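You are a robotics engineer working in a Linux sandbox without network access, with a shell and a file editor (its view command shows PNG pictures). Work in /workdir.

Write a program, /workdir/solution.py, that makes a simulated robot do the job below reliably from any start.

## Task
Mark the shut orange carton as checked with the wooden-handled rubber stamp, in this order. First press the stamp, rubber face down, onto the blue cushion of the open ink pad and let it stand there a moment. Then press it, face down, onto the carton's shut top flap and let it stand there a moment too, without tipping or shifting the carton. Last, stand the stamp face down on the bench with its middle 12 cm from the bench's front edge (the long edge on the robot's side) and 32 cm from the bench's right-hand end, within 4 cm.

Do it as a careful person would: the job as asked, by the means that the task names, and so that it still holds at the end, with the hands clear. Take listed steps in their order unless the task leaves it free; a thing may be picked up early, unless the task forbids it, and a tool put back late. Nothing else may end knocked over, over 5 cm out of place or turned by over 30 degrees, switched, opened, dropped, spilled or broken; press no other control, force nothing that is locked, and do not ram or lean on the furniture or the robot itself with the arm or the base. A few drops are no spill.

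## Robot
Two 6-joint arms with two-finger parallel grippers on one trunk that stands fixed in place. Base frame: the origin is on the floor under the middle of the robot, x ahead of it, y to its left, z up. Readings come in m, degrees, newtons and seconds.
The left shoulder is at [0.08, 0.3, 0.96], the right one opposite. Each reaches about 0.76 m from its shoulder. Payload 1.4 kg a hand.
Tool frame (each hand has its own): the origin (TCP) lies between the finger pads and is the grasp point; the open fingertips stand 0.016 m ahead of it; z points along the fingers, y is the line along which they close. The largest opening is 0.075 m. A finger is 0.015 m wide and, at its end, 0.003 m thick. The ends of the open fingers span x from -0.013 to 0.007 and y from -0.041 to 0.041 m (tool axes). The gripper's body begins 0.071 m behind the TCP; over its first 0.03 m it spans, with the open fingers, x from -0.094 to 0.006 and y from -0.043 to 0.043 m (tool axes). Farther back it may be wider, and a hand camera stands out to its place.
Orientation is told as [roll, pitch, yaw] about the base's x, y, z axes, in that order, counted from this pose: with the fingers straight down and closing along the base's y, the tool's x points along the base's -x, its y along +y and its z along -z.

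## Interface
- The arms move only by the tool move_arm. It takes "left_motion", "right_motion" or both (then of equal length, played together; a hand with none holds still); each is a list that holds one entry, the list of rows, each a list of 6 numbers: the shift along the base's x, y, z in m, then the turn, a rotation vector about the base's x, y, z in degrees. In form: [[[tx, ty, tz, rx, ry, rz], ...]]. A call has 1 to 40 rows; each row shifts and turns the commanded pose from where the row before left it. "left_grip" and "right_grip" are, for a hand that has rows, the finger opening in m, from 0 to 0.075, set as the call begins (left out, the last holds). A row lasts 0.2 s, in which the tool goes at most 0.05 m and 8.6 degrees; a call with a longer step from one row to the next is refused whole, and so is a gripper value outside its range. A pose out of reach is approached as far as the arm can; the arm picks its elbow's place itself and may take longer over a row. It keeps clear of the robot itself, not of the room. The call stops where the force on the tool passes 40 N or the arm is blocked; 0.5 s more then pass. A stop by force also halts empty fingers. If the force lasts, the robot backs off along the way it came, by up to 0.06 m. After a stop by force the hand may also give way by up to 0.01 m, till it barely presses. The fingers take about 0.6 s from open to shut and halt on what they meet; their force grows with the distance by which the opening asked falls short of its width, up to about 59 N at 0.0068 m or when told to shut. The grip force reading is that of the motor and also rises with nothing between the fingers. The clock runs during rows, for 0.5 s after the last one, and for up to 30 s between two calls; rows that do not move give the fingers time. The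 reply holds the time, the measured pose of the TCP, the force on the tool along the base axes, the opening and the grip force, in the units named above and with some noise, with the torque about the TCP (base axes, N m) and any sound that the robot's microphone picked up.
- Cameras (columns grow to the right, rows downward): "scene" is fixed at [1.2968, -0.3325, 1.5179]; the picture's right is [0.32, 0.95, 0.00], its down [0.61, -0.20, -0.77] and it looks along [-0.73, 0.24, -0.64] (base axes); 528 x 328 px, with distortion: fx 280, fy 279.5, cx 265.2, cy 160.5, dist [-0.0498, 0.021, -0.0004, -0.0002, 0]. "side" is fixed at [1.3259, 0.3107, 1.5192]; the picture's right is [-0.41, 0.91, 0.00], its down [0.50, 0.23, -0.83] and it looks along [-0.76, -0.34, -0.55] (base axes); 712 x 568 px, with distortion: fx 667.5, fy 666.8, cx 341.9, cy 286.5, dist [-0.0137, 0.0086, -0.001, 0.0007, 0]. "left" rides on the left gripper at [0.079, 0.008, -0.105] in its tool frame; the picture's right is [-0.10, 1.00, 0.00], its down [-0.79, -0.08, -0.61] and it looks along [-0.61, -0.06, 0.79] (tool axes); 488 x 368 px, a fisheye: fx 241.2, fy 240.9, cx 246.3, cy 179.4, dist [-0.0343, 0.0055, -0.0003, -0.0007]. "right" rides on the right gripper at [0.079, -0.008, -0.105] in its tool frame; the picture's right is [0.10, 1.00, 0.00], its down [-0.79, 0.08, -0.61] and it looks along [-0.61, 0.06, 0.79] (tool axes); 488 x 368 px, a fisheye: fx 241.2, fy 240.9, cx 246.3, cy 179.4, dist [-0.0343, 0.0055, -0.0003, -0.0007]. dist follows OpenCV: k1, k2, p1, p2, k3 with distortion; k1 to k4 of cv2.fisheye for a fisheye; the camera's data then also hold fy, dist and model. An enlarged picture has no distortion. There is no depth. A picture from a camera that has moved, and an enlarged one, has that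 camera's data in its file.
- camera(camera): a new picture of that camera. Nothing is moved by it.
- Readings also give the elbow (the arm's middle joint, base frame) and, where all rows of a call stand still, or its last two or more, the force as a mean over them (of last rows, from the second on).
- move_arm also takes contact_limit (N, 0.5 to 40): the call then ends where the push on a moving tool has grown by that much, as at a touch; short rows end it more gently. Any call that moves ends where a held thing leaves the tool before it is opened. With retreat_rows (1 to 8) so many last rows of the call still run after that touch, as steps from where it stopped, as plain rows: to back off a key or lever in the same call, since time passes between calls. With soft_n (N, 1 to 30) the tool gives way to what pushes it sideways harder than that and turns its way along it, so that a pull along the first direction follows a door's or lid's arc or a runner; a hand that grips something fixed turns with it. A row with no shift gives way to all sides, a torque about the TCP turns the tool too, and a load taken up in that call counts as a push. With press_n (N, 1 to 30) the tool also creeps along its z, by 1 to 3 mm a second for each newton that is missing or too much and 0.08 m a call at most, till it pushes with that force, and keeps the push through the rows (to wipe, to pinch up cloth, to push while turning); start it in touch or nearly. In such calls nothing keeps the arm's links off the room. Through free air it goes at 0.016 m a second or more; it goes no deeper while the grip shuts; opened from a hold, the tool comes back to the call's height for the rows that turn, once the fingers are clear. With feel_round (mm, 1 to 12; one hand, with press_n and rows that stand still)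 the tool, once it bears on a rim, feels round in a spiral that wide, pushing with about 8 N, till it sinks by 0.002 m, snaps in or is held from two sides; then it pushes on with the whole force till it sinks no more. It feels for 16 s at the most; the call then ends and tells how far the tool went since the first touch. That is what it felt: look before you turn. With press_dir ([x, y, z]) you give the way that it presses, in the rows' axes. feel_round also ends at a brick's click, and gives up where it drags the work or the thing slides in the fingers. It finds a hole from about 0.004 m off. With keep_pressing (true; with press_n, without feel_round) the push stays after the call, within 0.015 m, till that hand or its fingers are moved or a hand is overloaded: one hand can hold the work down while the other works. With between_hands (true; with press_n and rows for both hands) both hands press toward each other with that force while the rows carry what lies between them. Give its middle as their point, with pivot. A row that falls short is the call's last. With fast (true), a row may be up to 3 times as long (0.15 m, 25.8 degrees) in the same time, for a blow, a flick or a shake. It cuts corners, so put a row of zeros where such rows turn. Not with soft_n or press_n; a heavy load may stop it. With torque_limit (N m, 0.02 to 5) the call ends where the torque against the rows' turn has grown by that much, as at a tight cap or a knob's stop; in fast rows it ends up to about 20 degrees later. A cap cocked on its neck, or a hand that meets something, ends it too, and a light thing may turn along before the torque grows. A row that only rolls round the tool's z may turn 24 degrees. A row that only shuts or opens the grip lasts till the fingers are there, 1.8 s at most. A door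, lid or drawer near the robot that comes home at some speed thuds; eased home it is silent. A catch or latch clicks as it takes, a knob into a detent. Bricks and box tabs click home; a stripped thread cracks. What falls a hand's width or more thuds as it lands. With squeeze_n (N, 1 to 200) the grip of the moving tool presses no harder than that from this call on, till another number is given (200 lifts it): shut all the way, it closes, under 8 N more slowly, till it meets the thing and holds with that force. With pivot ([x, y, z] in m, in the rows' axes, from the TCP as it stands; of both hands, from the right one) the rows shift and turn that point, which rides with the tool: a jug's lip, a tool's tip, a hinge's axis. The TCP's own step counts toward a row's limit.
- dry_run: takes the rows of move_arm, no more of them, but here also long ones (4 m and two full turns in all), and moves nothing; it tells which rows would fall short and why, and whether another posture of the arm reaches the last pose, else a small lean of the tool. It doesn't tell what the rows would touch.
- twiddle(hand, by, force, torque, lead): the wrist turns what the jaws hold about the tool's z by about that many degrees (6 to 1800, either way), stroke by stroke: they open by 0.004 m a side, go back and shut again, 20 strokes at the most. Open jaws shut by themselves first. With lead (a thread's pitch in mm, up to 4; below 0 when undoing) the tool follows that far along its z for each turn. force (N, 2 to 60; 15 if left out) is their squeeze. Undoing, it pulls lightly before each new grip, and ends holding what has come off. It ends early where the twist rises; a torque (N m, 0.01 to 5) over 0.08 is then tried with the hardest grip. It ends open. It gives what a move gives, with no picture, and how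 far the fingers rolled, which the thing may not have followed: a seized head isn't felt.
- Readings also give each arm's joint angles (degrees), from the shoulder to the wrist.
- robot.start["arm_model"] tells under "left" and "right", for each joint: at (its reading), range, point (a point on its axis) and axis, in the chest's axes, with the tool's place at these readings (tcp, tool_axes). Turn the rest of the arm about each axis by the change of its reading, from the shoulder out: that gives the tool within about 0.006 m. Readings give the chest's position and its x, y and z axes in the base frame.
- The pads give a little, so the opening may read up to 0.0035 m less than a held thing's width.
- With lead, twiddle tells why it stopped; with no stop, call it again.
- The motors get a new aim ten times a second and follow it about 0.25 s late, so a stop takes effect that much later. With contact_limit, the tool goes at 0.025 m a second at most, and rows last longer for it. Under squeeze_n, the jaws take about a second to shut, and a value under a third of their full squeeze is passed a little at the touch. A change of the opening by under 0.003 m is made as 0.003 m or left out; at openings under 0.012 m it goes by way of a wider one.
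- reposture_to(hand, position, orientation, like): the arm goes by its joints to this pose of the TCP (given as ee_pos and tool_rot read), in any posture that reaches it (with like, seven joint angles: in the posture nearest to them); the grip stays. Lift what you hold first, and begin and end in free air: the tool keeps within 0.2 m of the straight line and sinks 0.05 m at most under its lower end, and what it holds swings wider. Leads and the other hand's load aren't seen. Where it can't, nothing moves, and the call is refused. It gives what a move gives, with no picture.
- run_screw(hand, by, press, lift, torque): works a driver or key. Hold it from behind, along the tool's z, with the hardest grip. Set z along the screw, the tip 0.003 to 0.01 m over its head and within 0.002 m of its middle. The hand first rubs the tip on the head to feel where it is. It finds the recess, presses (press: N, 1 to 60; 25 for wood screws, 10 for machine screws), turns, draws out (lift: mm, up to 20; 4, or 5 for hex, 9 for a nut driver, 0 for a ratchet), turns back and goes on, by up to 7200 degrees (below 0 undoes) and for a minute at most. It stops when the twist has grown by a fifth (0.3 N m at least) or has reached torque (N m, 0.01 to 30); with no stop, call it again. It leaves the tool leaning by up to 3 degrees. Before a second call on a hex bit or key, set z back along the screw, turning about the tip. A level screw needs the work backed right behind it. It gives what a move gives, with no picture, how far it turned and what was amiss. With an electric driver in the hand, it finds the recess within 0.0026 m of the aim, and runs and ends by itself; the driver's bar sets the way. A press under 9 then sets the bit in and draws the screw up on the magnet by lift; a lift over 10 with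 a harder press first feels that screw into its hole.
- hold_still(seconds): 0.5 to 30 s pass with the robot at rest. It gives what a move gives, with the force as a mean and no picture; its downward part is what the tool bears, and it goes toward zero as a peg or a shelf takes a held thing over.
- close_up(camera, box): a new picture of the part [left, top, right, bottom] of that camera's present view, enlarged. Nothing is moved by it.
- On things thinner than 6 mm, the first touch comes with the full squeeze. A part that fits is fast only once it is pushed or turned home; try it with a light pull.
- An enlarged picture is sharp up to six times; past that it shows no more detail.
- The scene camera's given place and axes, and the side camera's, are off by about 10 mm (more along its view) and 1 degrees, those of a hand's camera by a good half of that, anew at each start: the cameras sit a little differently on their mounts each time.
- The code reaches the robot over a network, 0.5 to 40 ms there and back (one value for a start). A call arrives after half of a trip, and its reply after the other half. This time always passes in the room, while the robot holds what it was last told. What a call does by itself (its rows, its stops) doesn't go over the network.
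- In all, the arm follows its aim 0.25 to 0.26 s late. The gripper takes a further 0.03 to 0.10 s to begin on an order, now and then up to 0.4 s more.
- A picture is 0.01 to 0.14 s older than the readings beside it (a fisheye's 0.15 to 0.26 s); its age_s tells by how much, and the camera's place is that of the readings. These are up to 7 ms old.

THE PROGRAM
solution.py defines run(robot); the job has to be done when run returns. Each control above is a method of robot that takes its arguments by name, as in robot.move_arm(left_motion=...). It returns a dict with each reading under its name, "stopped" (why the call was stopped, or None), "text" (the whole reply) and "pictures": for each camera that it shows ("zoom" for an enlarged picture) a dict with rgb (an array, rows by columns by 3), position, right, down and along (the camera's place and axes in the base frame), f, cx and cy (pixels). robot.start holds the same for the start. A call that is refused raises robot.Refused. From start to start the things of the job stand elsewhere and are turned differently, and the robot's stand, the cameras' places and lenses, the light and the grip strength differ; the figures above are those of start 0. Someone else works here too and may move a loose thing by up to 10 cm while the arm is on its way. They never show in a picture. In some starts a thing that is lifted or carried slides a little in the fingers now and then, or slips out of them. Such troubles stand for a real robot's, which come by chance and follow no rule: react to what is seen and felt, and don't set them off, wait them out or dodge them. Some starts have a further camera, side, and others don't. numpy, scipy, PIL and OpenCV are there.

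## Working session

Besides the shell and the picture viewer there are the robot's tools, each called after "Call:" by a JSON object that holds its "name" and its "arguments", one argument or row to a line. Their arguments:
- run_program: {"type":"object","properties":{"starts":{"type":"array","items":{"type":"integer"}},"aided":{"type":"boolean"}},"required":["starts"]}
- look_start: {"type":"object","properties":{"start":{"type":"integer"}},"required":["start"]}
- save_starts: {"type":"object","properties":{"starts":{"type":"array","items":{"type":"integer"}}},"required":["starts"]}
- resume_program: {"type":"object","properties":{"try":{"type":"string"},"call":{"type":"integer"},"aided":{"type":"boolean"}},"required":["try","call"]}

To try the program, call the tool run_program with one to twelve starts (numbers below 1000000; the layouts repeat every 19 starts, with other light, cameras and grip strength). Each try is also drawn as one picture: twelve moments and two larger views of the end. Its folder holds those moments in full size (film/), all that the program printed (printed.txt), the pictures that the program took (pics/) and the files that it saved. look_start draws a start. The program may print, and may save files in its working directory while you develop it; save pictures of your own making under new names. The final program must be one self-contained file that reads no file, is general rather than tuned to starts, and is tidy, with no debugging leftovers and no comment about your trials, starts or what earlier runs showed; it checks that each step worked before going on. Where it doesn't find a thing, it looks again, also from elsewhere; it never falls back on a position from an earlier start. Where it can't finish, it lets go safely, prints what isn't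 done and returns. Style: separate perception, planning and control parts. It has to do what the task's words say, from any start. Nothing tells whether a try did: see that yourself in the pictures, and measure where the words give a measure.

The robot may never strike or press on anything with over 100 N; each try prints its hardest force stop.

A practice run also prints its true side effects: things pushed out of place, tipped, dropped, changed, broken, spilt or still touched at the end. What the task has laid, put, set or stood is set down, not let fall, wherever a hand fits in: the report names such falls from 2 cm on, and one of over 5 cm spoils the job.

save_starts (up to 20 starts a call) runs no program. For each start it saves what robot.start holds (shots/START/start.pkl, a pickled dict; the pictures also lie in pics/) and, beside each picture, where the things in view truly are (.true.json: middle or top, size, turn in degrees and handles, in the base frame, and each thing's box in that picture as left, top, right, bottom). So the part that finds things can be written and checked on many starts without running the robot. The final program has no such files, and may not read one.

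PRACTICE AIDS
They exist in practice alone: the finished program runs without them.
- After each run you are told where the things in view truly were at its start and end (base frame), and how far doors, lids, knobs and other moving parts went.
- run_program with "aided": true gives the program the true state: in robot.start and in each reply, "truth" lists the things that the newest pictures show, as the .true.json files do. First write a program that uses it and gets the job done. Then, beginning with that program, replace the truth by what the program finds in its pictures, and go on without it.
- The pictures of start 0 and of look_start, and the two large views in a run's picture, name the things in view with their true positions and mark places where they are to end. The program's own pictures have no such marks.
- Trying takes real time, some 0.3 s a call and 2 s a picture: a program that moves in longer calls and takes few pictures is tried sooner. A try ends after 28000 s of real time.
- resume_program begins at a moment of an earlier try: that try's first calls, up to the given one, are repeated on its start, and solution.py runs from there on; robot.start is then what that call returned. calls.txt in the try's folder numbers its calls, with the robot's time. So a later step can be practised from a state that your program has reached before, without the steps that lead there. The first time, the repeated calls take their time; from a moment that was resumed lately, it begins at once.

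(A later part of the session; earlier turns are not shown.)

```bash
cd /workdir && cat src/b_perception.py
```

```text
# ======================================================================================
# Perception
# ======================================================================================

FINGERTIPS = np.array([[0.006, -0.0388, 0.0138], [0.006, 0.0388, 0.0138]])   # open, in tool axes
FISHEYE_RIM = 1.03                                   # angle from the optical axis
FIT_SCALES = (40, 20, 10, 5, 3, 2, 1.5, 1.2, 1.2, 1.2)   # pixels, coarse to fine
FAIR_FIT, GOOD_FIT = 0.53, 0.62                      # shares of the stamp's outline that lie on edges


def gripper_parts(opening):
    """The convex parts of the gripper that its own camera sees, in tool axes."""
    sections = ((0.016, (-0.01, 0.005), 0.003), (-0.03, (-0.025, 0.007), 0.012), (-0.071, (-0.05, 0.007), 0.028))
    finger = np.array([[x, opening / 2 + y, z] for z, xs, thickness in sections for x in xs for y in (0, thickness)])
    return [finger, finger * [1, -1, 1], box(0.05, 0.05, -0.12, -0.066) - [0.044, 0, 0]]


def camera_pose(data):
    axes = np.array([data["right"], data["down"], data["along"]], float).T
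    return Pose(np.array(data["position"], float), Rotation.from_matrix(axes).as_matrix())


class Picture:
    """One picture with its lens and its camera's pose; a hand camera's also has the tool's pose."""

    def __init__(self, data, pose=None, hand=None, tool=None):
        self.rgb = np.asarray(data["rgb"])
        self.size = np.array(self.rgb.shape[1::-1])
        self.focal = np.array([data["f"], data.get("fy", data["f"])])
        self.centre = np.array([data["cx"], data["cy"]])
        self.fisheye = data.get("model") == "fisheye"
        self.dist = np.array(data.get("dist", np.zeros(5)), float)
        self.pose = pose or camera_pose(data)
        self.hand, self.tool = hand, tool
        self.hidden = np.zeros(self.rgb.shape[:2], np.uint8)
        self.colour = self.white_balanced()
        self.hsv = cv2.cvtColor(self.colour, cv2.COLOR_RGB2HSV)
        self.tones = np.sqrt(self.colour)
        self.masks = {}

    def white_balanced(self):
        colour = cv2.GaussianBlur(self.rgb.astype(np.float32) / 255, (0, 0), 0.6)
        _, saturation, value = cv2.split(cv2.cvtColor(colour, cv2.COLOR_RGB2HSV))
        grey = colour[(saturation < 0.2) & (value > 0.1) & (value < 0.9)]
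        cast = np.median(grey[:, 0] / grey[:, 2]) if len(grey) > 500 else 1.0
        return colour * np.array([cast ** -0.5, 1, cast ** 0.5], np.float32)

    def bend(self, squared):
        """Radial distortion, by the square of the angle (fisheye) or of the radius."""
        terms = self.dist[::-1] if self.fisheye else self.dist[[4, 1, 0]]
        return np.polyval(np.r_[terms, 1], squared)

    def pixels(self, local):
        """Where points given in the camera's axes show, and whether they do."""
        across = np.maximum(np.linalg.norm(local[..., :2], axis=-1), 1e-9)
        angle = np.arctan2(across, local[..., 2])
        radius = np.minimum(angle, 1.5) if self.fisheye else np.tan(np.minimum(angle, 1.2))
        uv = local[..., :2] * (radius * self.bend(radius ** 2) / across)[..., None] * self.focal + self.centre
        inside = ((uv >= 1) & (uv <= self.size - 2)).all(-1)
        return uv, inside & (angle < (FISHEYE_RIM if self.fisheye else 1.2))

    def project(self, points):
        return self.pixels(self.pose.local(points))

    def rays(self, uv):
        """Directions, in the camera's axes, through these pixels."""
        flat = (np.asarray(uv, float) - self.centre) / self.focal
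        bent = np.maximum(np.linalg.norm(flat, axis=-1, keepdims=True), 1e-9)
        radius = bent
        for _ in range(8):
            radius = bent / self.bend(radius ** 2)
        angle = radius if self.fisheye else np.arctan(radius)
        return np.concatenate([flat / bent * np.sin(angle), np.cos(angle)], -1)

    def sample(self, layer, local):
        """A layer's values at points given in the camera's axes, and whether they are in plain view."""
        uv, seen = self.pixels(local)
        column, row = np.moveaxis(np.clip(np.rint(uv), 0, self.size - 1).astype(int), -1, 0)
        return layer[row, column], seen & (self.hidden[row, column] == 0)

    def silhouette(self, parts, pose, grow=0):
        drawn = np.zeros_like(self.hidden)
        for part in parts:
            local = self.pose.local(pose.place(part))
            local[:, 2] = np.maximum(local[:, 2], 0.01)
            ring = local[cv2.convexHull((local[:, :2] / local[:, 2:]).astype(np.float32), returnPoints=False)[:, 0]]
            ring = np.linspace(ring, np.roll(ring, -1, 0), 6, axis=1).reshape(-1, 3)
            cv2.fillPoly(drawn, [np.rint(self.pixels(ring)[0]).astype(np.int32)], 1)
        return cv2.dilate(drawn, np.ones((2 * grow + 1,) * 2, np.uint8))

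    def hide(self, parts, pose):
        self.hidden |= self.silhouette(parts, pose, grow=3)

    def hide_spheres(self, centres, radii):
        local = self.pose.local(centres)
        sizes = 1.25 * self.focal[0] * radii / np.linalg.norm(local, axis=1)
        for (u, v), size, depth in zip(self.pixels(local)[0], sizes, local[:, 2]):
            if depth > 0.03:
                cv2.circle(self.hidden, (int(u), int(v)), int(size), 1, -1)

    def mask(self, shape):
        """Pixels in the shape's colour, ending where that colour has faded by half."""
        if shape not in self.masks:
            hue, saturation, _ = cv2.split(self.hsv)
            strength = np.abs(self.colour[..., 0] - self.colour[..., 2])
            glare = self.rgb[..., 0] > 245                 # there, orange and wood look yellower and paler
            rough = ((hue > shape.hues[0]) & (hue < shape.hues[1] + 14 * glare)
                     & (saturation > shape.saturation - 0.08 * glare) & (strength > 0.03)).astype(np.uint8)
            near = np.ones((5, 5), np.uint8)
            strong = strength > 0.5 * cv2.dilate(strength * rough, near)
            trimmed = cv2.erode(rough, near) | (rough & strong)
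            self.masks[shape] = cv2.morphologyEx(trimmed, cv2.MORPH_OPEN, np.ones((3, 3), np.uint8))
        return self.masks[shape]

    def patches_at(self, shape, pose, grow):
        """The patches in the shape's colour that lie mostly where the shape would show."""
        count, labels = cv2.connectedComponents(self.mask(shape))
        inside = np.bincount(labels[self.silhouette(shape.parts, pose, grow) > 0], minlength=count)
        chosen = inside > np.maximum(0.3 * np.bincount(labels.ravel()), 8)
        chosen[0] = False
        return chosen[labels]

    def bare_bench(self):
        """Pixels that show the dark mat or the dull green top."""
        hue, saturation, value = cv2.split(cv2.GaussianBlur(self.hsv, (0, 0), 0.8))
        green = (hue > 110) & (hue < 190) & (saturation > 0.12)
        ground = self.sample(value, self.pose.local(bench_grid(0.02, USUAL_BENCH_HEIGHT)))
        usual = np.percentile(ground[0][ground[1]], 35) if ground[1].any() else 0.25
        return (green & (value < 2.1 * usual) & (saturation < 0.6)) | ((saturation < 0.3) & (value < 1.7 * usual))


def bench_grid(step, height):
    x, y = (np.arange(low, high, step) for low, high in WORK_AREA.T)
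    return np.stack(np.broadcast_arrays(x[:, None], y[None, :], height), -1)


def outside_hull(corners, points):
    """Signed distances of points in a plane from the convex hull of the corners."""
    ring = corners[cv2.convexHull(corners.astype(np.float32), returnPoints=False)[:, 0]]
    sides = np.roll(ring, -1, 0) - ring
    normals = sides[:, ::-1] * [1, -1] / (np.linalg.norm(sides, axis=1)[:, None] + 1e-12)
    return (points @ normals.T - (normals * ring).sum(1)).max(1)


class Outline:
    """The edge of a coloured patch, to which a shape can be fitted.

    From close by, the carton's patch ends below at its label, so the edges that face down are left out.
    """

    def __init__(self, picture, shape, patch, close):
        self.picture, self.shape, self.patch = picture, shape, patch
        framed = np.pad(patch, 1)
        uv = np.vstack([np.argwhere(framed[:, 1:] != framed[:, :-1]) - [1, 0.5],
                        np.argwhere(framed[1:] != framed[:-1]) - [0.5, 1]])[:, ::-1]
        rays = picture.rays(uv)
        ahead = unit(rays.mean(0))
        right = unit(np.cross([0, 1, 0], ahead))
        self.axes = np.array([right, np.cross(ahead, right), ahead])
        points = self.flatten(rays)
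        usable = picture.sample(patch, rays)[1]
        if close and shape is CARTON:
            inward = np.stack([picture.sample(ndimage.gaussian_filter(patch.astype(np.float32), 3, order), rays)[0]
                               for order in ((0, 1), (1, 0))], -1)
            upward = picture.pixels(rays + 0.01 * UP @ picture.pose.rot)[0] - uv
            usable &= (unit(inward + 1e-9) * unit(upward)).sum(1) < 0.3
            usable &= outside_hull(points, points) > -4.5
        elif len(shape.parts) == 1:
            usable &= outside_hull(points, points) > -2.5
        self.points = points[usable][::1 + usable.sum() // 150]

    def flatten(self, local):
        local = local @ self.axes.T
        return self.picture.focal[0] * local[:, :2] / np.maximum(local[:, 2:], 1e-3)

    def misfit(self, pose, camera=None):
        """How far, in pixels, each edge point lies outside the shape at this pose."""
        seen = (camera or self.picture.pose).inverse() @ pose
        return np.min([outside_hull(self.flatten(seen.place(part)), self.points) for part in self.shape.parts], 0)

    def score(self, pose):
        """0 to 1: how well the shape at this pose explains the patch."""
        drawn = (self.picture.silhouette(self.shape.parts, pose) > 0) & (self.picture.hidden == 0)
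        if drawn.sum() < 30 or self.patch[drawn].mean() < self.shape.fill:
            return 0.0
        misfit = self.misfit(pose)
        slack = 0.8 + 0.012 * np.sqrt(drawn.sum())
        return max(0.0, np.mean(np.abs(misfit) < slack) - 2 * np.mean(misfit > 2.5 * slack))


def outline_of(picture, shape, patch, close=False):
    outline = Outline(picture, shape, patch, close) if patch.sum() >= 30 else None
    return outline if outline and len(outline.points) >= 20 else None


def robust_fit(misfit, spread, scales=FIT_SCALES):
    """Parameters, of prior mean 0, that bring the misfit down. Points inside a shape count less."""
    spread = np.asarray(spread, float)
    x = np.zeros(len(spread))
    for scale in scales:
        now = misfit(x)
        slopes = np.array([misfit(x + step) - now for step in 1e-4 * np.eye(len(x))]).T / 1e-4
        weights = 0.5 / max(1, scale / 3) / (1 + (now / np.where(now > 0, 2 * scale, scale)) ** 2)
        normal = slopes.T @ (weights[:, None] * slopes) + np.diag(spread ** -2)
        x -= np.linalg.solve(normal, slopes.T @ (weights * now) + x / spread ** 2)
    return x


def fit_pose(outline, guess, shift, lean, yaw, scales=FIT_SCALES):
    """The pose near a guess that fits an outline; shift, lean and yaw are the guess's uncertainties."""
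    middle = guess.place(outline.shape.middle)

    def varied(x):
        return guess.turned(x[:3], middle).shifted(x[3:])

    spread = np.r_[lean, lean, yaw, np.broadcast_to(shift, 3)]
    return varied(robust_fit(lambda x: outline.misfit(varied(x)), spread, scales))


def outline_near(picture, shape, guess, shift):
    """The outline of the patches in the shape's colour that lie within about a shift of a guess, or None."""
    distance = np.linalg.norm(guess.place(shape.middle) - picture.pose.pos)
    grow = int(np.clip(picture.focal[0] * shift / distance, 3, 30))
    return outline_of(picture, shape, picture.patches_at(shape, guess, grow), close=True)


def track(picture, shape, guess, shift, lean, yaw):
    """The shape's pose near where it is expected, or None if the picture doesn't bear that out."""
    best, best_score = None, 0.55
    rough = outline_near(picture, shape, guess, shift)
    for scales in (FIT_SCALES[3:], FIT_SCALES) if rough else ():
        pose = fit_pose(rough, guess, shift, lean, yaw, scales)
        outline = outline_near(picture, shape, pose, 0)
        if outline:
            pose = fit_pose(outline, pose, shift, lean / 2, yaw, FIT_SCALES[5:])
            score = outline.score(pose)
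            if score > best_score:
                best, best_score = pose, score
    return best


def has_moved(before, now, shape, pose):
    """Whether two pictures of a fixed camera differ where the first one shows a thing."""
    watched = (before.silhouette(shape.parts, pose, grow=12) > 0) & (before.hidden == 0) & (now.hidden == 0)
    was, still = before.mask(shape)[watched], now.mask(shape)[watched]
    return np.count_nonzero(was != still) > 0.3 * np.count_nonzero(was) + 150


def stamp_contour(picture, pose):
    """Points of the stamp, in its own axes, along its outline in plain view, with the outline's normals."""
    seen = picture.pose.inverse() @ pose
    flat = [local[:, :2] / np.maximum(local[:, 2:], 0.01) for local in map(seen.place, STAMP_SOLID)]
    points, normals = [], []
    for i, part in enumerate(STAMP_SOLID):
        order = cv2.convexHull(flat[i].astype(np.float32), returnPoints=False)[:, 0]
        order = np.r_[order, order[0]]
        along = picture.focal[0] * np.r_[0, np.cumsum(np.linalg.norm(np.diff(flat[i][order], axis=0), axis=1))]
        ring = np.array([np.interp(np.arange(0, along[-1] + 4, 2.5) % along[-1], along, c) for c in part[order].T]).T
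        local = seen.place(ring)
        uv, _ = picture.pixels(local)
        shows = picture.sample(picture.hidden, local)[1]
        for j in set(range(len(STAMP.parts))) - {i}:
            shows &= picture.focal[0] * outside_hull(flat[j], local[:, :2] / np.maximum(local[:, 2:], 0.01)) > 1
        points.append(ring[1:-1][shows[1:-1]])
        normals.append(unit((uv[2:] - uv[:-2])[:, ::-1] * [1, -1] + 1e-9)[shows[1:-1]])
    return np.vstack(points), np.vstack(normals)


def nearest_edges(picture, uv, normals, reach):
    """How far along each normal the likeliest edge of the picture lies, and how clear it is (0 to 1)."""
    offsets = np.arange(-2.5 * reach - 1.5, 2.5 * reach + 1.6, 0.5)
    across = (uv[:, None] + offsets[:, None] * normals[:, None]).astype(np.float32)
    tones = cv2.remap(picture.tones, across[..., 0], across[..., 1], cv2.INTER_LINEAR, borderMode=cv2.BORDER_REPLICATE)
    contrast = np.linalg.norm(tones[:, 4:] - tones[:, :-4], axis=-1)
    before, here, after = contrast[:, :-2], contrast[:, 1:-1], contrast[:, 2:]
    places = offsets[3:-3] + 0.25 * (after - before) / np.maximum(2 * here - before - after, 1e-6)
    clear = np.where((here >= before) & (here > after), here ** 2 / (here ** 2 + 0.06 ** 2), 0)
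    best = np.arange(len(uv)), (clear * np.exp(-0.5 * (offsets[3:-3] / reach) ** 2)).argmax(1)
    return np.where(clear[best] > 0, places[best], 0), clear[best]


def snap_stamp(picture, varied, spread, x, handle_weight):
    """From x on, the parameters of varied that lay the stamp's outline on the picture's edges, and how well."""
    for reach in (6, 4, 3, 2, 1.5, 1.5):
        points, normals = stamp_contour(picture, varied(x))
        if len(points) < 25:
            return x, 0.0
        uv = picture.project(varied(x).place(points))[0]
        offsets, clear = nearest_edges(picture, uv, normals, reach)
        slopes = np.array([((picture.project(varied(x + step).place(points))[0] - uv) * normals).sum(1)
                           for step in 1e-4 * np.eye(6)]).T / 1e-4
        weights = clear / (1 + (2 * offsets / reach) ** 2) / reach ** 2
        normal = slopes.T @ (weights[:, None] * slopes) + np.diag(spread ** -2)
        x = x + np.linalg.solve(normal, slopes.T @ (weights * offsets) - x / spread ** 2)
    wood, in_view = picture.sample(picture.mask(STAMP), picture.pose.local(varied(x).place(STAMP_WOOD)))
    score = np.average(clear * np.exp(-0.5 * offsets ** 2), weights=np.where(points[:, 2] > 0.019, handle_weight, 1))
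    return x, score * (in_view.any() and wood[in_view].mean() > 0.5)


def track_stamp(picture, guess, turns, shifts, axes=np.eye(3), handle_weight=1):
    """The stamp's pose, and how well it fits, near a guess that is uncertain by so much in these axes.

    This goes by the picture's edges: seen from close by, label and ink break up the wood's colour.
    """
    knob = guess.place(KNOB)
    spread = np.r_[turns, shifts]

    def varied(x):
        return guess.turned(axes @ x[:3], knob).shifted(axes @ x[3:])

    def best_of(starts):
        return max((snap_stamp(picture, varied, spread, x, handle_weight) for x in starts), key=lambda fit: fit[1])

    outline = outline_near(picture, STAMP, guess, max(shifts))
    by_colour = [robust_fit(lambda x: outline.misfit(varied(x)), spread)] if outline else []
    best, score = best_of([np.zeros(6)] + by_colour)
    scatter = np.random.default_rng(0)
    for _ in range(4):
        if score < GOOD_FIT:
            best, score = best_of([best, *scatter.normal(0, 0.8 * spread, (12, 6))])
    best, score = best_of([best, *(best + 0.004 * np.vstack([np.eye(6)[3:], -np.eye(6)[3:]]))])
    return varied(best), score


def find_resting_stamp(picture, guess, shift):
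    """The pose of the stamp at rest, or None. Its handle counts most, as other things may hide its block."""
    pose, score = track_stamp(picture, guess, np.array([2, 2, 7]) * DEG, [shift] * 3, handle_weight=3)
    return pose if score > FAIR_FIT else None


def find_held_stamp(picture, guess):
    """The held stamp's pose or None. If it has slid, then most likely round the line between the finger pads."""
    pose, score = track_stamp(picture, guess, np.array([3, 3, 3]) * DEG, [0.004, 0.002, 0.004], picture.tool.rot)
    if score < GOOD_FIT:
        slid = track_stamp(picture, guess, np.array([7, 22, 7]) * DEG, [0.006, 0.002, 0.006], picture.tool.rot)
        pose, score = slid if slid[1] > score + 0.03 else (pose, score)
    return pose if score > FAIR_FIT else None


@dataclass
class Sighting:
    outline: Outline
    pose: Pose
    rest: Pose
    score: float

    @property
    def middle(self):
        return self.pose.place(self.outline.shape.middle)


def detect(picture, shape, height):
    """All that looks like the shape at rest on a bench of this height, anywhere in the picture."""
    joined = cv2.morphologyEx(picture.mask(shape), cv2.MORPH_CLOSE, np.ones((5, 5), np.uint8))
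    count, labels, stats, centres = cv2.connectedComponentsWithStats(joined)
    sightings = []
    for label in 1 + np.argsort(-stats[1:count, cv2.CC_STAT_AREA])[:8]:
        ray = picture.pose.rot @ picture.rays(centres[label])
        outline = outline_of(picture, shape, (labels == label) & (picture.mask(shape) > 0))
        if outline is None or ray[2] > -0.15:
            continue
        for rest in shape.rests:
            middle = picture.pose.pos + ray * (height + rest.place(shape.middle)[2] - picture.pose.pos[2]) / ray[2]
            extent = np.linalg.norm(np.ptp(outline.points, axis=0)) * np.linalg.norm(middle - picture.pose.pos)
            extent /= picture.focal[0] * np.linalg.norm(np.ptp(np.vstack(shape.parts), axis=0))
            if 0.25 < extent < 1.5 and ((middle[:2] > WORK_AREA[0]) & (middle[:2] < WORK_AREA[1])).all():
                sightings += sight(outline, rest, middle)
    return sightings


def sight(outline, rest, middle):
    """The best fit of an outline's shape, resting so and turned any way, near this point."""
    shape, tried = outline.shape, []
    spread = ((0.08, 0.08, 0.015), 2.5 * DEG, 1.0)
    for yaw in np.arange(0, 180 if rest.lean < 0.1 else 360, 45) * DEG:
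        rot = spin("z", yaw) @ rest.rot
        pose = fit_pose(outline, Pose(middle - rot @ shape.middle, rot), *spread, FIT_SCALES[2:7])
        tried.append((np.minimum(np.abs(outline.misfit(pose)), 4).mean(), pose))
    pose = min(tried, key=lambda entry: entry[0])[1]
    whole = outline_of(outline.picture, shape, outline.picture.patches_at(shape, pose, 4))
    if whole is None:
        return []
    pose = fit_pose(whole, pose, *spread, FIT_SCALES[4:])
    score = whole.score(pose)
    plausible = abs(pose.place(shape.middle)[2] - middle[2]) < 0.07 and pose.rot[2] @ rest.rot[2] > np.cos(25 * DEG)
    return [Sighting(whole, pose, rest, score)] if score > 0.5 and plausible else []


def agreeing(sightings):
    """The largest set of sightings, one a picture, that put the thing in one place; the best first."""
    def weight(sighting):
        return sighting.score ** 3 * min(1.0, np.sqrt(sighting.outline.patch.sum() / 400))

    def same(one, other):
        return one.rest is other.rest and np.linalg.norm(one.middle - other.middle) < 0.08

    groups = []
    for seed in sightings:
        members = sorted((other for other in sightings if same(seed, other)), key=weight)
        groups.append(sorted({id(s.outline.picture): s for s in members}.values(), key=weight, reverse=True))
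    return max(groups, key=lambda group: sum(map(weight, group)), default=[])


def at_rest(group, height):
    """The pose of a thing exactly at rest where these sightings, the best first, put it."""
    best, middle = group[0], group[0].outline.shape.middle
    left_over = best.pose.rot @ best.rest.rot.T
    rot = spin("z", np.arctan2(left_over[1, 0], left_over[0, 0])) @ best.rest.rot
    place = np.r_[np.median([s.middle[:2] for s in group], 0), height + best.rest.place(middle)[2]]
    return Pose(place - rot @ middle, rot)


def adjust(pictures, groups, height, skew_spread):
    """Fit the things, the bench's height and the cameras' errors to all sightings at once.

    The pictures' poses are corrected in place. Returns the things' poses, the bench's height and,
    for each hand, the turn (in tool axes) by which it truly stands off the pose that was assumed.
    A stamp that is found where the pad is, is raised onto it.
    """
    starts = {shape: at_rest(group, height) for shape, group in groups.items()}
    spread = [0.03] + [skew_spread] * 6 + [0.1, 0.1, 0.5] * len(groups)
    for picture in pictures:
        spread += [0.5 * DEG] * 3 + [0.004] * 3 if picture.hand else [1.0 * DEG] * 3 + [0.01] * 3

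    def unpack(x):
        skews = dict(zip(HANDS, x[1:7].reshape(2, 3)))
        things = {shape: pose.turned(yaw * UP, pose.place(shape.middle)).shifted([dx, dy, x[0]])
                  for (shape, pose), (dx, dy, yaw) in zip(starts.items(), x[7:7 + 3 * len(starts)].reshape(-1, 3))}
        cameras = {}
        for picture, error in zip(pictures, x[7 + 3 * len(starts):].reshape(-1, 6)):
            skew = picture.tool.rot @ skews[picture.hand] if picture.hand else 0
            pivot = (picture.tool or picture.pose).pos
            cameras[picture] = picture.pose.turned(error[:3] + skew, pivot).shifted(error[3:])
        return things, skews, cameras

    def misfit(x):
        things, _, cameras = unpack(x)
        return np.concatenate([s.outline.misfit(things[shape], cameras[s.outline.picture])
                               for shape, group in groups.items() for s in group])

    x = robust_fit(misfit, spread)
    things, skews, cameras = unpack(x)
    for picture, pose in cameras.items():
        picture.pose = pose
    if STAMP in things and CUSHION in things and things[STAMP].pos[2] < height + 0.1:
        over = things[CUSHION].local(things[STAMP].place(np.outer([0, 1], KNOB)))
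        if (np.abs(over[:, :2]) < [0.056, 0.04]).all(1).any():
            things[STAMP] = things[STAMP].shifted(CUSHION.rests[0].pos)
    return things, height + x[0], skews


def find_corner(pictures, height, inside):
    """The bench's front right corner (x runs back, y runs left), or None; inside is a point on the bench."""
    step = 0.003
    grid = bench_grid(step, height)
    edges = np.zeros((2,) + grid.shape[:2])
    for picture in pictures:
        local = picture.pose.local(grid)
        light, seen = picture.sample(np.log(picture.colour[..., 1] + 0.02), local)
        bare = picture.sample(picture.bare_bench(), local)[0] & seen
        for axis in (0, 1):
            rise = np.roll(light, 1, axis) - np.roll(light, -1, axis)
            valid = np.roll(bare, -3, axis) & np.roll(bare, -8, axis) & np.roll(seen, 2, axis)
            edges[axis] += np.clip(rise, -0.4, 0.4) * valid
    edges = ndimage.gaussian_filter(edges, (0, 1, 1))
    outward = np.arange(-0.45, -0.02, step)
    along = (np.arange(-0.05, 0.4, 0.01), np.arange(-0.1, 0.15, 0.005))
    best, best_strength = None, 0.0
    for yaw in np.arange(-20, 20.1, 0.5) * DEG:
        frame = level_pose([inside[0], inside[1], height], yaw)
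        found, strengths = [], []
        for axis in (0, 1):
            lines = outward[:, None, None] * frame.rot[:2, axis] + along[axis][:, None] * frame.rot[:2, 1 - axis]
            cells = np.moveaxis((frame.pos[:2] + lines - WORK_AREA[0]) / step, -1, 0)
            profile = ndimage.map_coordinates(edges[axis], cells, order=1).mean(1)
            found.append(outward[profile.argmax()])
            strengths.append(profile.max())
        if min(strengths) > 0.15 and sum(strengths) > best_strength:
            best, best_strength = Pose(frame.place(found + [0]), frame.rot), sum(strengths)
    return best


class Clutter:
    """Room above the bench that no picture shows to be empty, as a field of distances."""
    STEP = 0.01
    TALLEST = 0.14

    def __init__(self, pictures, height):
        self.origin = np.r_[WORK_AREA[0], height]
        levels = np.arange(0, 2 * self.TALLEST, self.STEP)
        voxels = bench_grid(self.STEP, height)[:, :, None] + levels[:, None] * UP
        taken = np.broadcast_to(levels <= self.TALLEST, voxels.shape[:3]).copy()
        for picture in pictures:
            low = picture.bare_bench() | (picture.mask(CUSHION) > 0) | (picture.mask(STAMP) > 0)
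            low = cv2.morphologyEx(low.astype(np.uint8), cv2.MORPH_CLOSE, np.ones((3, 3), np.uint8))
            clear, seen = picture.sample(cv2.erode(low, np.ones((3, 3), np.uint8)), picture.pose.local(voxels))
            taken &= ~(seen & (clear > 0))
        standing = np.logical_and.accumulate(taken[:, :, 1:], axis=2)
        standing = ndimage.binary_opening(np.dstack([standing[:, :, :1], standing]), np.ones((2, 1, 1)))
        self.field = ndimage.distance_transform_edt(~standing) * self.STEP

    def distance(self, points):
        cells = np.moveaxis((points - self.origin) / self.STEP, -1, 0)
        return ndimage.map_coordinates(self.field, cells, order=1, mode="nearest")


def find_mount(picture, given):
    """A hand camera's true pose on its tool, from the open fingertips against something bright, or None."""
    grey = cv2.GaussianBlur(picture.rgb.astype(np.float32).mean(2), (0, 0), 1)
    dark = (grey < (np.median(grey) + np.percentile(grey, 3)) / 2).astype(np.uint8)
    count, labels, stats, centres = cv2.connectedComponentsWithStats(dark)
    fingers = [i for i in range(1, count) if stats[i, cv2.CC_STAT_AREA] > 0.01 * dark.size
               and 0 < stats[i, cv2.CC_STAT_TOP] and (labels[-1] == i).any()]
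    if len(fingers) != 2:
        return None
    tips = []
    for label in sorted(fingers, key=lambda i: centres[i, 0]):
        rows, columns = np.nonzero(labels == label)
        tips.append([columns[rows <= rows.min() + 4].mean(), rows.min()])
    across = [np.eye(3) - np.outer(ray, ray) for ray in picture.rays(tips) @ given.rot.T]
    place = np.linalg.solve(sum(across), sum(a @ tip for a, tip in zip(across, FINGERTIPS)))
    miss = max(np.linalg.norm(a @ (tip - place)) for a, tip in zip(across, FINGERTIPS))
    return Pose(place, given.rot) if miss < 0.0015 and np.linalg.norm(place - given.pos) < 0.035 else None
```

```bash
cd /workdir && cat devrun.py hooks.py replay.py summ.py calls.py ov.py; ls runs | tail -20; cat runs/019_start16/trace.txt
```

```text
"""Development wrapper: logs calls, prints beliefs against the truth (aided)."""
import pickle, time, traceback, numpy as np, cv2
import main as m
np.set_printoptions(precision=1,suppress=True,linewidth=170)
class Tap:
    def __init__(s,robot): s._r=robot; s.start=robot.start; s.Refused=robot.Refused; s.log=[]; s.truth=None; s.n=0; s.t=0
    def __getattr__(s,name):
        f=getattr(s._r,name)
        def g(**k):
            r=f(**k); s.n+=1; s.log.append((name,k,r)); s.t=r.get('time_s',s.t)
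            if r.get('stopped'): s.both('STOPPED',r['stopped'][:110])
            for line in r['text'].split('\n'):
                if 'sound' in line.lower() or 'heard' in line.lower(): s.both('SOUND',line[:100])
            if r.get('truth') and r.get('pictures'): s.truth=r['truth']
            return r
        return g
def tr(tap,name,key):
    T=tap.truth; T=T.get('things',[]) if isinstance(T,dict) else (T or [])
    for t in T:
        if t['name']==name and key in t: return t
def run(robot,save=True,hook=None):
    tap=Tap(robot); job=m.Job(tap); marks=[]
    out=open('trace.txt','w',buffering=1)
    def say(*a): print(f'[{tap.n:3d} {tap.t:5.1f}]',*a,file=out)
    def both(*a): say(*a); print(f'[{tap.n}]',*a)
    m.print=both; tap.both=both
    def wrap(owner,name,after):
        f=getattr(owner,name)
        def g(*a,**k):
            r=f(*a,**k)
            try: after(r,*a)
            except Exception as e: say('devfail',name,repr(e))
            return r
        setattr(owner,name,g)
    def desc(L,t): return f"{L.hand} tilt {np.degrees(np.arccos(-t.rot[2,2])):.0f} q {np.round(L.solve(t)/m.DEG)}"
    wrap(m,'choose_grasp',lambda r,*a:say('grasp',r and (desc(r[0],r[1]),round(float(r[2]),1))))
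    wrap(m,'choose_placing',lambda r,sc,st,Ls,L,ih:say('placing',r and (r[0].task[:9],100*r[1].pos,desc(L,r[1]@ih.inverse()),round(float(r[2]),1))))
    last=[0]
    def on_snap(r,*a): last[0]=max(last[0],r[1])
    wrap(m,'track_stamp',on_snap)
    def on_track(r,pic,shape,guess,*a):
        marks.append(dict(n=tap.n,shape=shape.name,guess=(guess.pos,guess.rot),cam=(pic.pose.pos,pic.pose.rot),tool=(pic.tool.pos,pic.tool.rot),hidden=np.packbits(pic.hidden),seen=r and (r.pos,r.rot),args=a))
        sc,last[0]=last[0],0
        if r is None: say('  track',shape.name,'NONE',round(float(sc),2)); return
        if shape is not m.STAMP: o=m.outline_near(pic,shape,r,0); sc=o.score(r) if o else 0
        x=''
        t=tr(tap,*{'stamp':('rubber stamp','centre'),'ink pad':('ink pad','top'),'carton':('fan carton','centre')}[shape.name])
        if t:
            c=r.place({'stamp':[0,0,.039],'ink pad':[0,0,0],'carton':[0,0,-.095]}[shape.name])
            x=f"| vs truth {1000*(c-t.get('centre',t.get('top')))} yaw {(r.yaw/m.DEG-t['yaw']+90)%180-90:.0f} truetilt {t.get('tilt')}"
        if shape is m.STAMP: x+=f" knob {1000*pic.tool.local(r.place(m.KNOB))}"
        say('  track',shape.name,'d',1000*(r.pos-guess.pos),'rot',m.turn_vector(r.rot@guess.rot.T)/m.DEG,'lean',round(r.lean/m.DEG,1),'sc',round(float(sc),2),x)
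    wrap(m,'track',on_track)
    def on_moved(r,b,n,sh,pose):
        w=(b.silhouette(sh.parts,pose,grow=12)>0)&(b.hidden==0)&(n.hidden==0); x,y=b.mask(sh)[w],n.mask(sh)[w]
        say('  glance',r,np.count_nonzero(x!=y),np.count_nonzero(x))
    wrap(m,'has_moved',on_moved)
    wrap(m,'find_held_stamp',lambda r,p,g:on_track(r,p,m.STAMP,g,'held'))
    wrap(m,'find_resting_stamp',lambda r,p,g,s:on_track(r,p,m.STAMP,g,s))
    def on_survey(r,j):
        sc=j.scene; say('survey h',round(sc.height,4),'corner',1000*sc.corner.pos[:2],round(sc.corner.yaw/m.DEG,1),{s.name:(1000*p.pos[:2],round(p.yaw/m.DEG),round(p.lean/m.DEG)) for s,p in sc.things.items()},[m.turn_vector(L.skew)/m.DEG for L in j.linkages])
    wrap(m.Job,'survey',on_survey)
    wrap(m,'agreeing',lambda r,*a:len(r)<3 and say('few sightings',len(r),r and r[0].outline.shape.name))
    wrap(m,'find_mount',lambda r,p,g:say('mount',r and 1000*(r.pos-g.pos)))
    f=m.Arm.bears
    def bears(a):
        p=a.tool@a.stamp; r=f(a); q=a.tool@a.stamp; say('  bears',r,'from',1000*p.pos,'lean',round(p.lean/m.DEG,1),'moved',1000*(q.pos-p.pos),a.readings[a.hand+'_force']); return r
    m.Arm.bears=bears
    w=m.Arm.wait
    def wait(a,s):
        w(a,s); say('  wait F',a.readings.get(a.hand+'_mean force'),'tcp',1000*a.tool.pos,'w',a.opening)
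    m.Arm.wait=wait
    wrap(m.Arm,'shut',lambda r,a:say('  shut',a.opening,a.readings[a.hand+'_gripper_force'],'knob in tool',1000*a.tool.local(job.scene.things[m.STAMP].place(m.KNOB))))
    if hook: hook(job,tap,both)
    t0=time.process_time()
    try: job.run()
    except Exception: both(traceback.format_exc()[-500:])
    both('END t',tap.t,'cpu',round(time.process_time()-t0,1))
    if save: pickle.dump(dict(start=robot.start,log=tap.log,marks=marks),open('log.pkl','wb'))
"""Development only: injected troubles, to practise the recoveries."""
import pickle,glob,json,numpy as np, main as m
def things(start):
    t=start['truth']; return t.get('things',[]) if isinstance(t,dict) else t
def layout(start):
    key=[t['centre'] for t in things(start) if t['name']=='rubber stamp'][0]
    return int(np.argmin([np.linalg.norm(np.array(k)-key) for k in json.load(open('/workdir/layouts.json'))]))
def drop(when,share):
    """let the stamp fall in the n-th travel with it"""
    def hook(job,tap,say):
        travel=m.Job.travel; play=m.Arm.play; st=dict(n=0,armed=False)
        def t(j,arm,goal):
            if arm.stamp is not None:
                st['n']+=1; st['armed']=st['n']==when
            travel(j,arm,goal)
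        def p(a,rows,**o):
            if st['armed']:
                st['armed']=False; k=max(1,int(len(rows)*share)); play(a,rows[:k],**o)
                say('DROP from',np.round(1000*(a.tool@a.stamp).pos))
                a.robot.move_arm(**{a.hand+'_motion':[[[0]*6]*3],a.hand+'_grip':.06})
                a.readings=a.robot.move_arm(**{a.hand+'_motion':[[[0]*6]*6],a.hand+'_grip':0.0})
                a.aim,a.aim_is_exact=a.joints,False; a.check()
            else: play(a,rows,**o)
        m.Job.travel=t; m.Arm.play=p
    return hook
def misbelieve(shifts):
    """after the first survey, believe things to be elsewhere"""
    def hook(job,tap,say):
        survey=m.Job.survey; st=dict(n=0)
        def s(j):
            r=survey(j); st['n']+=1
            if st['n']==1:
                for shape,(dx,dy,yaw) in shifts.items():
                    p=j.scene.things[shape]; j.scene.things[shape]=p.turned(yaw*m.DEG*m.UP,p.pos).shifted([dx,dy,0])
            return r
        m.Job.survey=s
    return hook
def by_layout(table):
    def hook(job,tap,say):
        h=table.get(layout(tap.start))
        if h: h(job,tap,say)
    return hook

class Resumed:
    """the first n calls come from a log, the rest from the robot"""
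    def __init__(s,robot,run,n):
        D=pickle.load(open(f'/workdir/runs/{run}/log.pkl','rb')); s._r=robot; s.start=D['start']; s._log=D['log'][:n]; s.Refused=robot.Refused
    def __getattr__(s,name):
        def f(**k):
            if s._log:
                nm,_,r=s._log.pop(0); assert nm==name,(nm,name,len(s._log)); return r
            return getattr(s._r,name)(**k)
        return f
"""Replay a logged run through the present code up to call n."""
import pickle,os,numpy as np, main as m
class Stop(BaseException): pass
class Refused(Exception): pass
class Mock:
    Refused=Refused
    def __init__(s,D,n): s.start=D['start']; s.log=D['log']; s.n=0; s.last=n
    def __getattr__(s,name):
        def f(**k):
            if s.n>=s.last: raise Stop
            nm,_,r=s.log[s.n]
            assert nm==name,(s.n+1,nm,name)
            s.n+=1; return r
        return f
def survey_at(run,first,last,holding=False):
    """a Job whose first survey is replayed, then the one that takes calls first..last"""
    D=pickle.load(open(f'runs/{run}/log.pkl','rb')); r=Mock(D,10**6); job=m.Job(r); job.prepare(); job.survey()
    if first:
        r.n=first-1
        for a in job.arms.values():
            a.readings=[x[2] for x in D['log'][:first-1] if 'left_ee_pos' in x[2]][-1]; a.aim=a.joints
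        job.survey()
    return job,D
def job_at(run,n,hook=None):
    D=pickle.load(open(f'runs/{run}/log.pkl','rb')); r=Mock(D,n); job=m.Job(r)
    if hook: hook(job,r,print)
    try: job.run()
    except Stop: pass
    return job,D
import sys,re,pickle,numpy as np
np.set_printoptions(precision=0,suppress=True,linewidth=200)
def T(r):
    t=r.get('truth') or []; return t.get('things',[]) if isinstance(t,dict) else t
for run in sys.argv[1:]:
    tr=open(run+'/trace.txt').read().split('\n'); D=pickle.load(open(run+'/log.pkl','rb'))
    sc={k:[float(re.search(r' sc ([\d.]+)',l)[1]) for l in tr if 'track '+k in l and ' sc ' in l] for k in ('stamp','ink pad','carton')}
    known={}; first={}; stood=[]; moved=set()
    for n,(name,k,r) in enumerate([('',{},D['start'])]+D['log']):
        if not r.get('pictures'): continue
        for t in T(r):
            key={('rubber stamp','centre'):'s',('ink pad','top'):'p',('fan carton','centre'):'c',('packing bench','top'):'b'}.get((t['name'],'centre' if 'centre' in t else 'top'))
            if key:
                p=np.array(t.get('centre',t.get('top')))
                if key in 'pc' and key in known and np.linalg.norm(known[key]-p)>.0015: moved.add(f'{key}@{n}:{1000*np.linalg.norm(known[key]-p):.0f}')
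                known[key]=p
        if n>1 and D['log'][n-2][0]=='hold_still' and 's' in known:
            s=known['s']; ref=known.get('c') if s[2]>.9 else known.get('p') if s[2]>.806 else known['b']+[-.23,0,0]
            stood.append(('C' if s[2]>.9 else 'P' if s[2]>.806 else 'B')+str(1000*(s-ref)[:2]))
    F=[re.search(r'F \[.*, (.*?)\]',l)[1] for l in tr if 'wait F' in l and float(l.split()[-1])<.04]
    slides=[l.split()[0].strip('[') or l.split()[1] for l in tr if 'track stamp d' in l and False]
    held=[k for k in D['marks'] if k['args']==('held',) and k['seen']]
    jumps=[f"{k['n']}:{1000*np.linalg.norm(k['seen'][0]-k['guess'][0]):.0f}mm/{np.degrees(np.arccos(min(1,(np.trace(k['seen'][1]@k['guess'][1].T)-1)/2))):.0f}" for k in held if np.linalg.norm(k['seen'][0]-k['guess'][0])>.0045]
    print(run[5:],'min sc',[min(v,default=None) for v in sc.values()],'none',sum('NONE' in l for l in tr),'few',sum('few' in l for l in tr),'mount',sum('mount None' in l for l in tr),' '.join(stood),'F',F,'bears',''.join('TF'['bears False' in l] for l in tr if 'bears' in l),'jumps',jumps,sorted(moved),'side' in D['start']['pictures'])
import sys,pickle,numpy as np, main as m
np.set_printoptions(precision=1,suppress=True,linewidth=190)
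D=pickle.load(open(f'{sys.argv[1]}/log.pkl','rb')); lo,hi=int(sys.argv[2]),int(sys.argv[3])
for n,(name,k,r) in enumerate(D['log'],1):
    if lo<=n<=hi:
        h='right' if 'right_motion' in k or k.get('hand')=='right' or (len(sys.argv)>4) else 'left'
        if h+'_ee_pos' not in r: print(n,name,k); continue
        rows=np.array(k.get(h+'_motion',[[[0]*6]])[0]); s=rows.sum(0)
        print(n,name,len(rows),1000*s[:3],s[3:],k.get(h+'_grip',''),'->',r['time_s'],1000*np.array(r[h+'_ee_pos']),r[h+'_tool_rot'],r[h+'_joint angles'],r[h+'_force'],r[h+'_gripper_width'],r['stopped'] or '')
"""overlay of tracks: ov.py run:n run:n ..."""
import sys,pickle,numpy as np,cv2, main as m
from grid import grid
def load(run): return pickle.load(open(f'{run}/log.pkl','rb'))
def pic_of(D,k):
    data=list(D['log'][k['n']-1][2]['pictures'].values())[0]; P=m.Picture(data,m.Pose(*k['cam']),'left',m.Pose(*k['tool']))
    P.hidden=np.unpackbits(k['hidden'])[:P.hidden.size].reshape(P.hidden.shape); return P
SH={s.name:s for s in m.SHAPES}
def outline(im,P,sh,pose,col):
    for part in sh.parts:
        loc=P.pose.local(pose.place(part)); ring=loc[cv2.convexHull((loc[:,:2]/loc[:,2:]).astype(np.float32),returnPoints=False)[:,0]]
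        ring=np.linspace(ring,np.roll(ring,-1,0),8,axis=1).reshape(-1,3)
        cv2.polylines(im,[np.rint(2*P.pixels(ring)[0]+.5).astype(np.int32)],True,col,1)
if __name__=='__main__':
    L=[];lab=[]
    for a in sys.argv[1:]:
        run,ns=a.split(':'); D=load('runs/'+run)
        for n in map(int,ns.split(',')):
            im=cv2.resize(list(D['log'][n-1][2]['pictures'].values())[0]['rgb'][:,:,::-1],None,fx=2,fy=2,interpolation=cv2.INTER_CUBIC)
            for k in D['marks']:
                if k['n']!=n: continue
                P=pic_of(D,k); sh=SH[k['shape']]; pose=m.Pose(*(k['seen'] or k['guess']))
                outline(im,P,sh,pose,(0,255,0) if k['seen'] else (0,0,255))
                if sh is not m.STAMP:
                    p=P.patches_at(sh,pose,3).astype(np.uint8); e=cv2.resize(p,None,fx=2,fy=2,interpolation=0); e=(e-cv2.erode(e,np.ones((3,3),np.uint8)))>0; im[e]=(255,0,255)
            L.append(im); lab.append(f'{run} {n}')
    grid(L,'v/a.png',2 if len(L)<5 else 3,800 if len(L)<5 else 600,lab)
014_start41
014_start45
014_start48
014_start51
014_start54
014_start55
014_start56
014_start57
016_start45
016_start55
016_start56
017_start12
017_start3
017_start7
017_start9
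018_start9
019_start10
019_start13
019_start16
019_start3
[  3   5.5] mount [10.7 -2.  -1. ]
[  8  15.7] mount [0.6 5.6 1.3]
[ 22  36.3] survey h 0.761 corner [ 260.8 -315.2] -0.5 {'stamp': (array([515.2, 180.5]), -31, 0), 'ink pad': (array([518. ,  91.2]), 7, 0), 'carton': (array([ 451.1, -157.9]), 90, 0)} [array([ 0.4, -0.9, -3.5]), array([-0.3,  3.8,  3. ])]
[ 22  36.3] grasp ('left tilt 55 q [  5.  31. 119. -15.  56. -33.]', 2.4)
[ 23  36.3]   glance False 17 1201
[ 25  47.9]   track stamp d [ 0.7 -9.  -5.7] rot [-1.5  0.4 -1.8] lean 1.5 sc 0.8 | vs truth [ 3.2 -4.5 -4.7] yaw -1 truetilt 0 knob [25.1 -6.7 52.8]
[ 27  50.7]   track stamp d [ 2.1  0.3 -0.8] rot [-0.2  0.9  0.1] lean 0.9 sc 0.68 | vs truth [ 6.1 -3.5 -5.5] yaw -1 truetilt 0 knob [10.   3.8 61.5]
[ 29  53.4]   track stamp d [-0.1 -3.4 -0.4] rot [-0.4  0.9  0.1] lean 1.0 sc 0.68 | vs truth [ 7.  -6.5 -5.9] yaw -1 truetilt 0 knob [-8.7 -0.6  4.5]
[ 32  58.8]   shut 0.0296 36.5 knob in tool [-5.3 -1.   1.2]
[ 34  60.7]   track stamp d [-1.2 -1.2 -0.3] rot [-1.1  1.   0.3] lean 2.5 sc 0.63 | vs truth [ 7.6 -6.5 -5.3] yaw -1 truetilt 2 knob [-5.3 -0.1  1. ]
[ 34  60.7] placing ('ink the s', array([51.8,  9.1, 77.5]), 'left tilt 55 q [ 29.  31. 117. -20. 105.   5.]', 2.0)
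[ 35  60.7]   glance False 14 1201
[ 37  65.4]   track stamp d [ 0.2 -0.1 -0.1] rot [-0.  -0.2  0.4] lean 11.2 sc 0.65 | vs truth [ 8.4  0.  -3. ] yaw 0 truetilt 12 knob [-5.3 -0.1  1.2]
[ 37  65.4]   track ink pad d [ 6.8 -2.1 -3.6] rot [ 0.2 -0.7 -0.1] lean 0.7 sc 1.0 | vs truth [ 8.7  1.1 -2.6] yaw -1 truetilt None
[ 39  68.3]   track stamp d [0.  0.1 0.1] rot [ 0.5  0.4 -0.2] lean 1.2 sc 0.69 | vs truth [ 8.9 -0.1 -4.4] yaw -0 truetilt 1 knob [-5.7 -0.5  1.6]
[ 39  68.3]   track ink pad d [-0.8  0.5 -2.1] rot [-0.2 -0.6  0. ] lean 0.6 sc 1.0 | vs truth [ 7.9  1.6 -4.8] yaw -1 truetilt None
[ 44  75.4]   bears True from [523.1  89.1 771.3] lean 0.1 moved [-2.6  1.6 -2.7] [-0.8, -0.2, 3.7]
[ 46  80.0]   wait F [-2.31, 0.77, 8.89] tcp [515.8  92.  825.9] w 0.0296
[ 49  86.4]   wait F [0.77, -0.34, 0.35] tcp [517.2  91.2 827.9] w 0.0516
[ 50  86.4]   track stamp d [ 0.2 -0.4  0. ] rot [0.4 0.1 0.3] lean 0.4 sc 0.8 | vs truth [ 8.8 -0.7 -4.6] yaw -0 truetilt 0 knob [-6.1 -0.9  1.7]
[ 50  86.4] grasp ('left tilt 55 q [ 29.  32. 116. -22. 104.   5.]', 1.7)
[ 52  91.0]   shut 0.0298 37.2 knob in tool [-6.7 -1.5  2.1]
[ 54  92.7]   track stamp d [ 0.8 -0.6  0.4] rot [-0.  -0.4 -0.2] lean 1.2 sc 0.69 | vs truth [ 9.8  0.  -3.4] yaw -0 truetilt 2 knob [-6.7 -0.4  1.8]
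[ 54  92.7] placing ('stamp the', array([ 45.1, -15.8,  95.1]), 'left tilt 55 q [ 55.  41.  55.  34. 113.  13.]', 1.7)
[ 55  92.7]   glance False 15 1201
[ 56  95.7] DROP from [524.  89. 887.]
[ 57  97.0] SOUND heard: thud
[ 58  99.9] Setback: the stamp has slipped out of the fingers.
[ 74 126.1] few sightings 1 stamp
[ 94 158.8] survey h 0.7637 corner [ 260.8 -315.2] -0.5 {'ink pad': (array([517.1,  89.4]), 7, 0), 'carton': (array([ 451.3, -159. ]), 0, 0), 'stamp': (array([401.6,  94.5]), -2, 108)} [array([ 1. , -1.2, -3.7]), array([0.2, 3.7, 2.5])]
[ 94 158.8] grasp ('right tilt 20 q [-58.  51.  78.  39.  70. -55.]', 6.9)
[ 95 158.8]   glance False 13 1212
[ 97 171.8]   track stamp d [-14.7  15.6   7.1] rot [ 1.1  1.  -1.5] lean 106.9 sc 0.74 | vs truth [-8.3 19.6 12.4] yaw 1 truetilt 108 knob [29.4 15.4 70.1]
[ 99 173.4]   track stamp d [-2.8  1.5 -4.9] rot [ 1.   1.3 -0.7] lean 106.7 sc 0.7 | vs truth [-11.4  21.8   8.8] yaw 0 truetilt 108 knob [ 7.2 -0.9 77.8]
[103 178.0]   track stamp d [ 3.2 -8.3 -0.5] rot [ 2.6  0.8 -1. ] lean 107.0 sc 0.58 | vs truth [-8.4 14.8  9.5] yaw 4 truetilt 108 knob [-9.  -7.3  7.2]
[108 186.9]   shut 0.0302 38.5 knob in tool [-3.3 -1.7  6.4]
[110 191.1] STOPPED stopped in row 10 (right hand): the held thing left the tool; the commanded pose is now the measured one
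[110 191.1] Setback: the right arm was stopped: stopped in row 10 (right hand): the held thing left the tool; the commanded pose is now the measured one.
[111 192.8] Setback: the stamp has slipped out of the fingers.
[127 220.0] few sightings 1 stamp
[147 252.3] few sightings 1 stamp
[147 252.3] survey h 0.7638 corner [ 260.8 -315.2] -0.5 {'ink pad': (array([517. ,  88.8]), 7, 0), 'carton': (array([ 450.2, -158.7]), 90, 0), 'stamp': (array([388.8,  85.7]), -6, 108)} [array([ 0.9, -1.3, -3.6]), array([0.2, 3.9, 2.7])]
[147 252.3] grasp ('right tilt 20 q [-59.  49.  80.  40.  69. -60.]', 7.0)
[148 252.3]   glance False 11 1210
[150 264.1]   track stamp d [-12.1  18.4   6.7] rot [ 0.1  0.  -0.1] lean 108.0 sc 0.77 | vs truth [-8.2 20.  11.5] yaw -3 truetilt 108 knob [29.2 18.1 71.2]
[152 265.8]   track stamp d [-2.8  1.7 -4. ] rot [ 1.   1.4 -0.4] lean 106.5 sc 0.71 | vs truth [-11.3  22.2   8.5] yaw -1 truetilt 108 knob [ 6.4  1.1 73.4]
[156 269.6]   track stamp d [-0.  -5.5  4.8] rot [-1.  -2.8  0.2] lean 110.9 sc 0.61 | vs truth [-10.8  16.5  12. ] yaw -5 truetilt 108 knob [-8.  -8.2 12.7]
[161 279.4]   shut 0.0 34.6 knob in tool [ 0.3 -8.3 29.8]
[161 279.4] Setback: the fingers have missed the knob.
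[176 306.2] few sightings 1 stamp
[196 339.2] few sightings 1 stamp
[196 339.2] survey h 0.7629 corner [ 260.8 -315.2] -0.5 {'ink pad': (array([517.5,  89. ]), 7, 0), 'carton': (array([ 451.2, -159.3]), 0, 0), 'stamp': (array([353.9, 104.4]), 17, 0)} [array([ 1. , -1.3, -3.7]), array([0.3, 4.1, 3.1])]
[196 339.2] grasp ('left tilt 50 q [ 34.   8. 152. -29.  91.  -4.]', 2.0)
[197 339.2]   glance False 22 1204
[199 352.1]   track stamp NONE 0.31
[199 352.1] Setback: the stamp isn't where it was.
[212 375.3] few sightings 1 stamp
[232 408.6] few sightings 1 stamp
[232 408.6] survey h 0.7638 corner [ 260.8 -315.2] -0.5 {'ink pad': (array([518.6,  89.4]), 7, 0), 'carton': (array([ 451.9, -158.9]), 90, 0), 'stamp': (array([354.7, 105.3]), 20, 0)} [array([ 0.9, -1.6, -3.6]), array([0.3, 4. , 3.1])]
[232 408.6] grasp ('left tilt 55 q [ 43.  10. 153. -33. 113.  14.]', 2.0)
[233 408.6]   glance False 26 1200
[235 420.6]   track stamp NONE 0.47
[235 420.6] Setback: the stamp isn't where it was.
[248 444.2] few sightings 1 stamp
[268 478.1] few sightings 2 stamp
[268 478.1] survey h 0.7643 corner [ 260.8 -315.2] -0.5 {'ink pad': (array([518.1,  89.4]), 7, 0), 'carton': (array([ 451.9, -158.7]), 90, 0), 'stamp': (array([343.9,  75.2]), 141, 90)} [array([ 1.1, -1.6, -3.7]), array([0.4, 4. , 2.9])]
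[268 478.1] grasp ('right tilt 20 q [-53.  54.  72.  30.  90.   1.]', 6.5)
[269 478.1]   glance False 27 1189
[271 493.6]   track stamp NONE 0.28
[271 493.6] Setback: the stamp isn't where it was.
[284 519.5] few sightings 1 stamp
[304 552.2] few sightings 1 stamp
[304 552.2] survey h 0.764 corner [ 260.8 -315.2] -0.5 {'ink pad': (array([518.3,  88.8]), 7, 0), 'carton': (array([ 452. , -159.1]), 90, 0), 'stamp': (array([354.5, 104.8]), 20, 0)} [array([ 1.1, -1.6, -3.6]), array([0.4, 4. , 3. ])]
[304 552.2] grasp ('left tilt 55 q [ 43.  10. 153. -32. 113.  14.]', 2.0)
[305 552.2]   glance False 26 1192
[307 563.4]   track stamp NONE 0.41
[307 563.4] Setback: the stamp isn't where it was.
[320 587.1] few sightings 1 stamp
[340 620.1] few sightings 1 stamp
[340 620.1] survey h 0.7638 corner [ 260.8 -315.2] -0.5 {'ink pad': (array([516.5,  89.2]), 7, 0), 'carton': (array([ 449.8, -159.1]), -90, 0), 'stamp': (array([391.5,  83.8]), -8, 108)} [array([ 1.1, -1.3, -3.6]), array([0.3, 4.1, 3. ])]
[340 620.1] grasp ('right tilt 20 q [-59.  50.  78.  41.  68. -63.]', 7.0)
[341 620.1]   glance False 21 1208
[343 631.6]   track stamp d [-14.7  22.3   3.2] rot [1.2 0.7 1.6] lean 107.2 sc 0.68 | vs truth [-9.1 22.9  8.5] yaw 1 truetilt 108 knob [39.2  5.4 96.6]
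[347 634.9]   track stamp d [-3.3  1.   0.8] rot [1.7 0.  1.7] lean 107.8 sc 0.75 | vs truth [-12.6  23.4   9.7] yaw 4 truetilt 108 knob [ 10.6 -11.   89.2]
[351 639.7]   track stamp d [ 1.2 -6.7  2.1] rot [ 0.7 -2.1 -0.5] lean 110.0 sc 0.61 | vs truth [-10.9  17.3  10.7] yaw 1 truetilt 108 knob [-10.8  -9.3  13.6]
[356 649.2]   shut 0.0 25.3 knob in tool [ -8.2 -10.2  30.7]
[356 649.2] Setback: the fingers have missed the knob.
[371 675.8] few sightings 1 stamp
[391 709.3] few sightings 1 stamp
[391 709.3] survey h 0.7637 corner [ 260.8 -315.2] -0.5 {'ink pad': (array([516.7,  89.7]), 7, 0), 'carton': (array([ 450.4, -158.3]), 0, 0), 'stamp': (array([353. , 106.3]), 19, 0)} [array([ 1. , -1.3, -3.7]), array([0.3, 4.2, 3.1])]
[391 709.3] grasp ('left tilt 50 q [ 36.   7. 152. -28.  96.   0.]', 1.9)
[392 709.3]   glance False 19 1206
[394 722.3]   track stamp NONE 0.31
[394 722.3] Setback: the stamp isn't where it was.
[395 728.6] Not done: stamp the carton; stand the stamp at its place on the bench.
[395 728.6] END t 728.6 cpu 118.4
```

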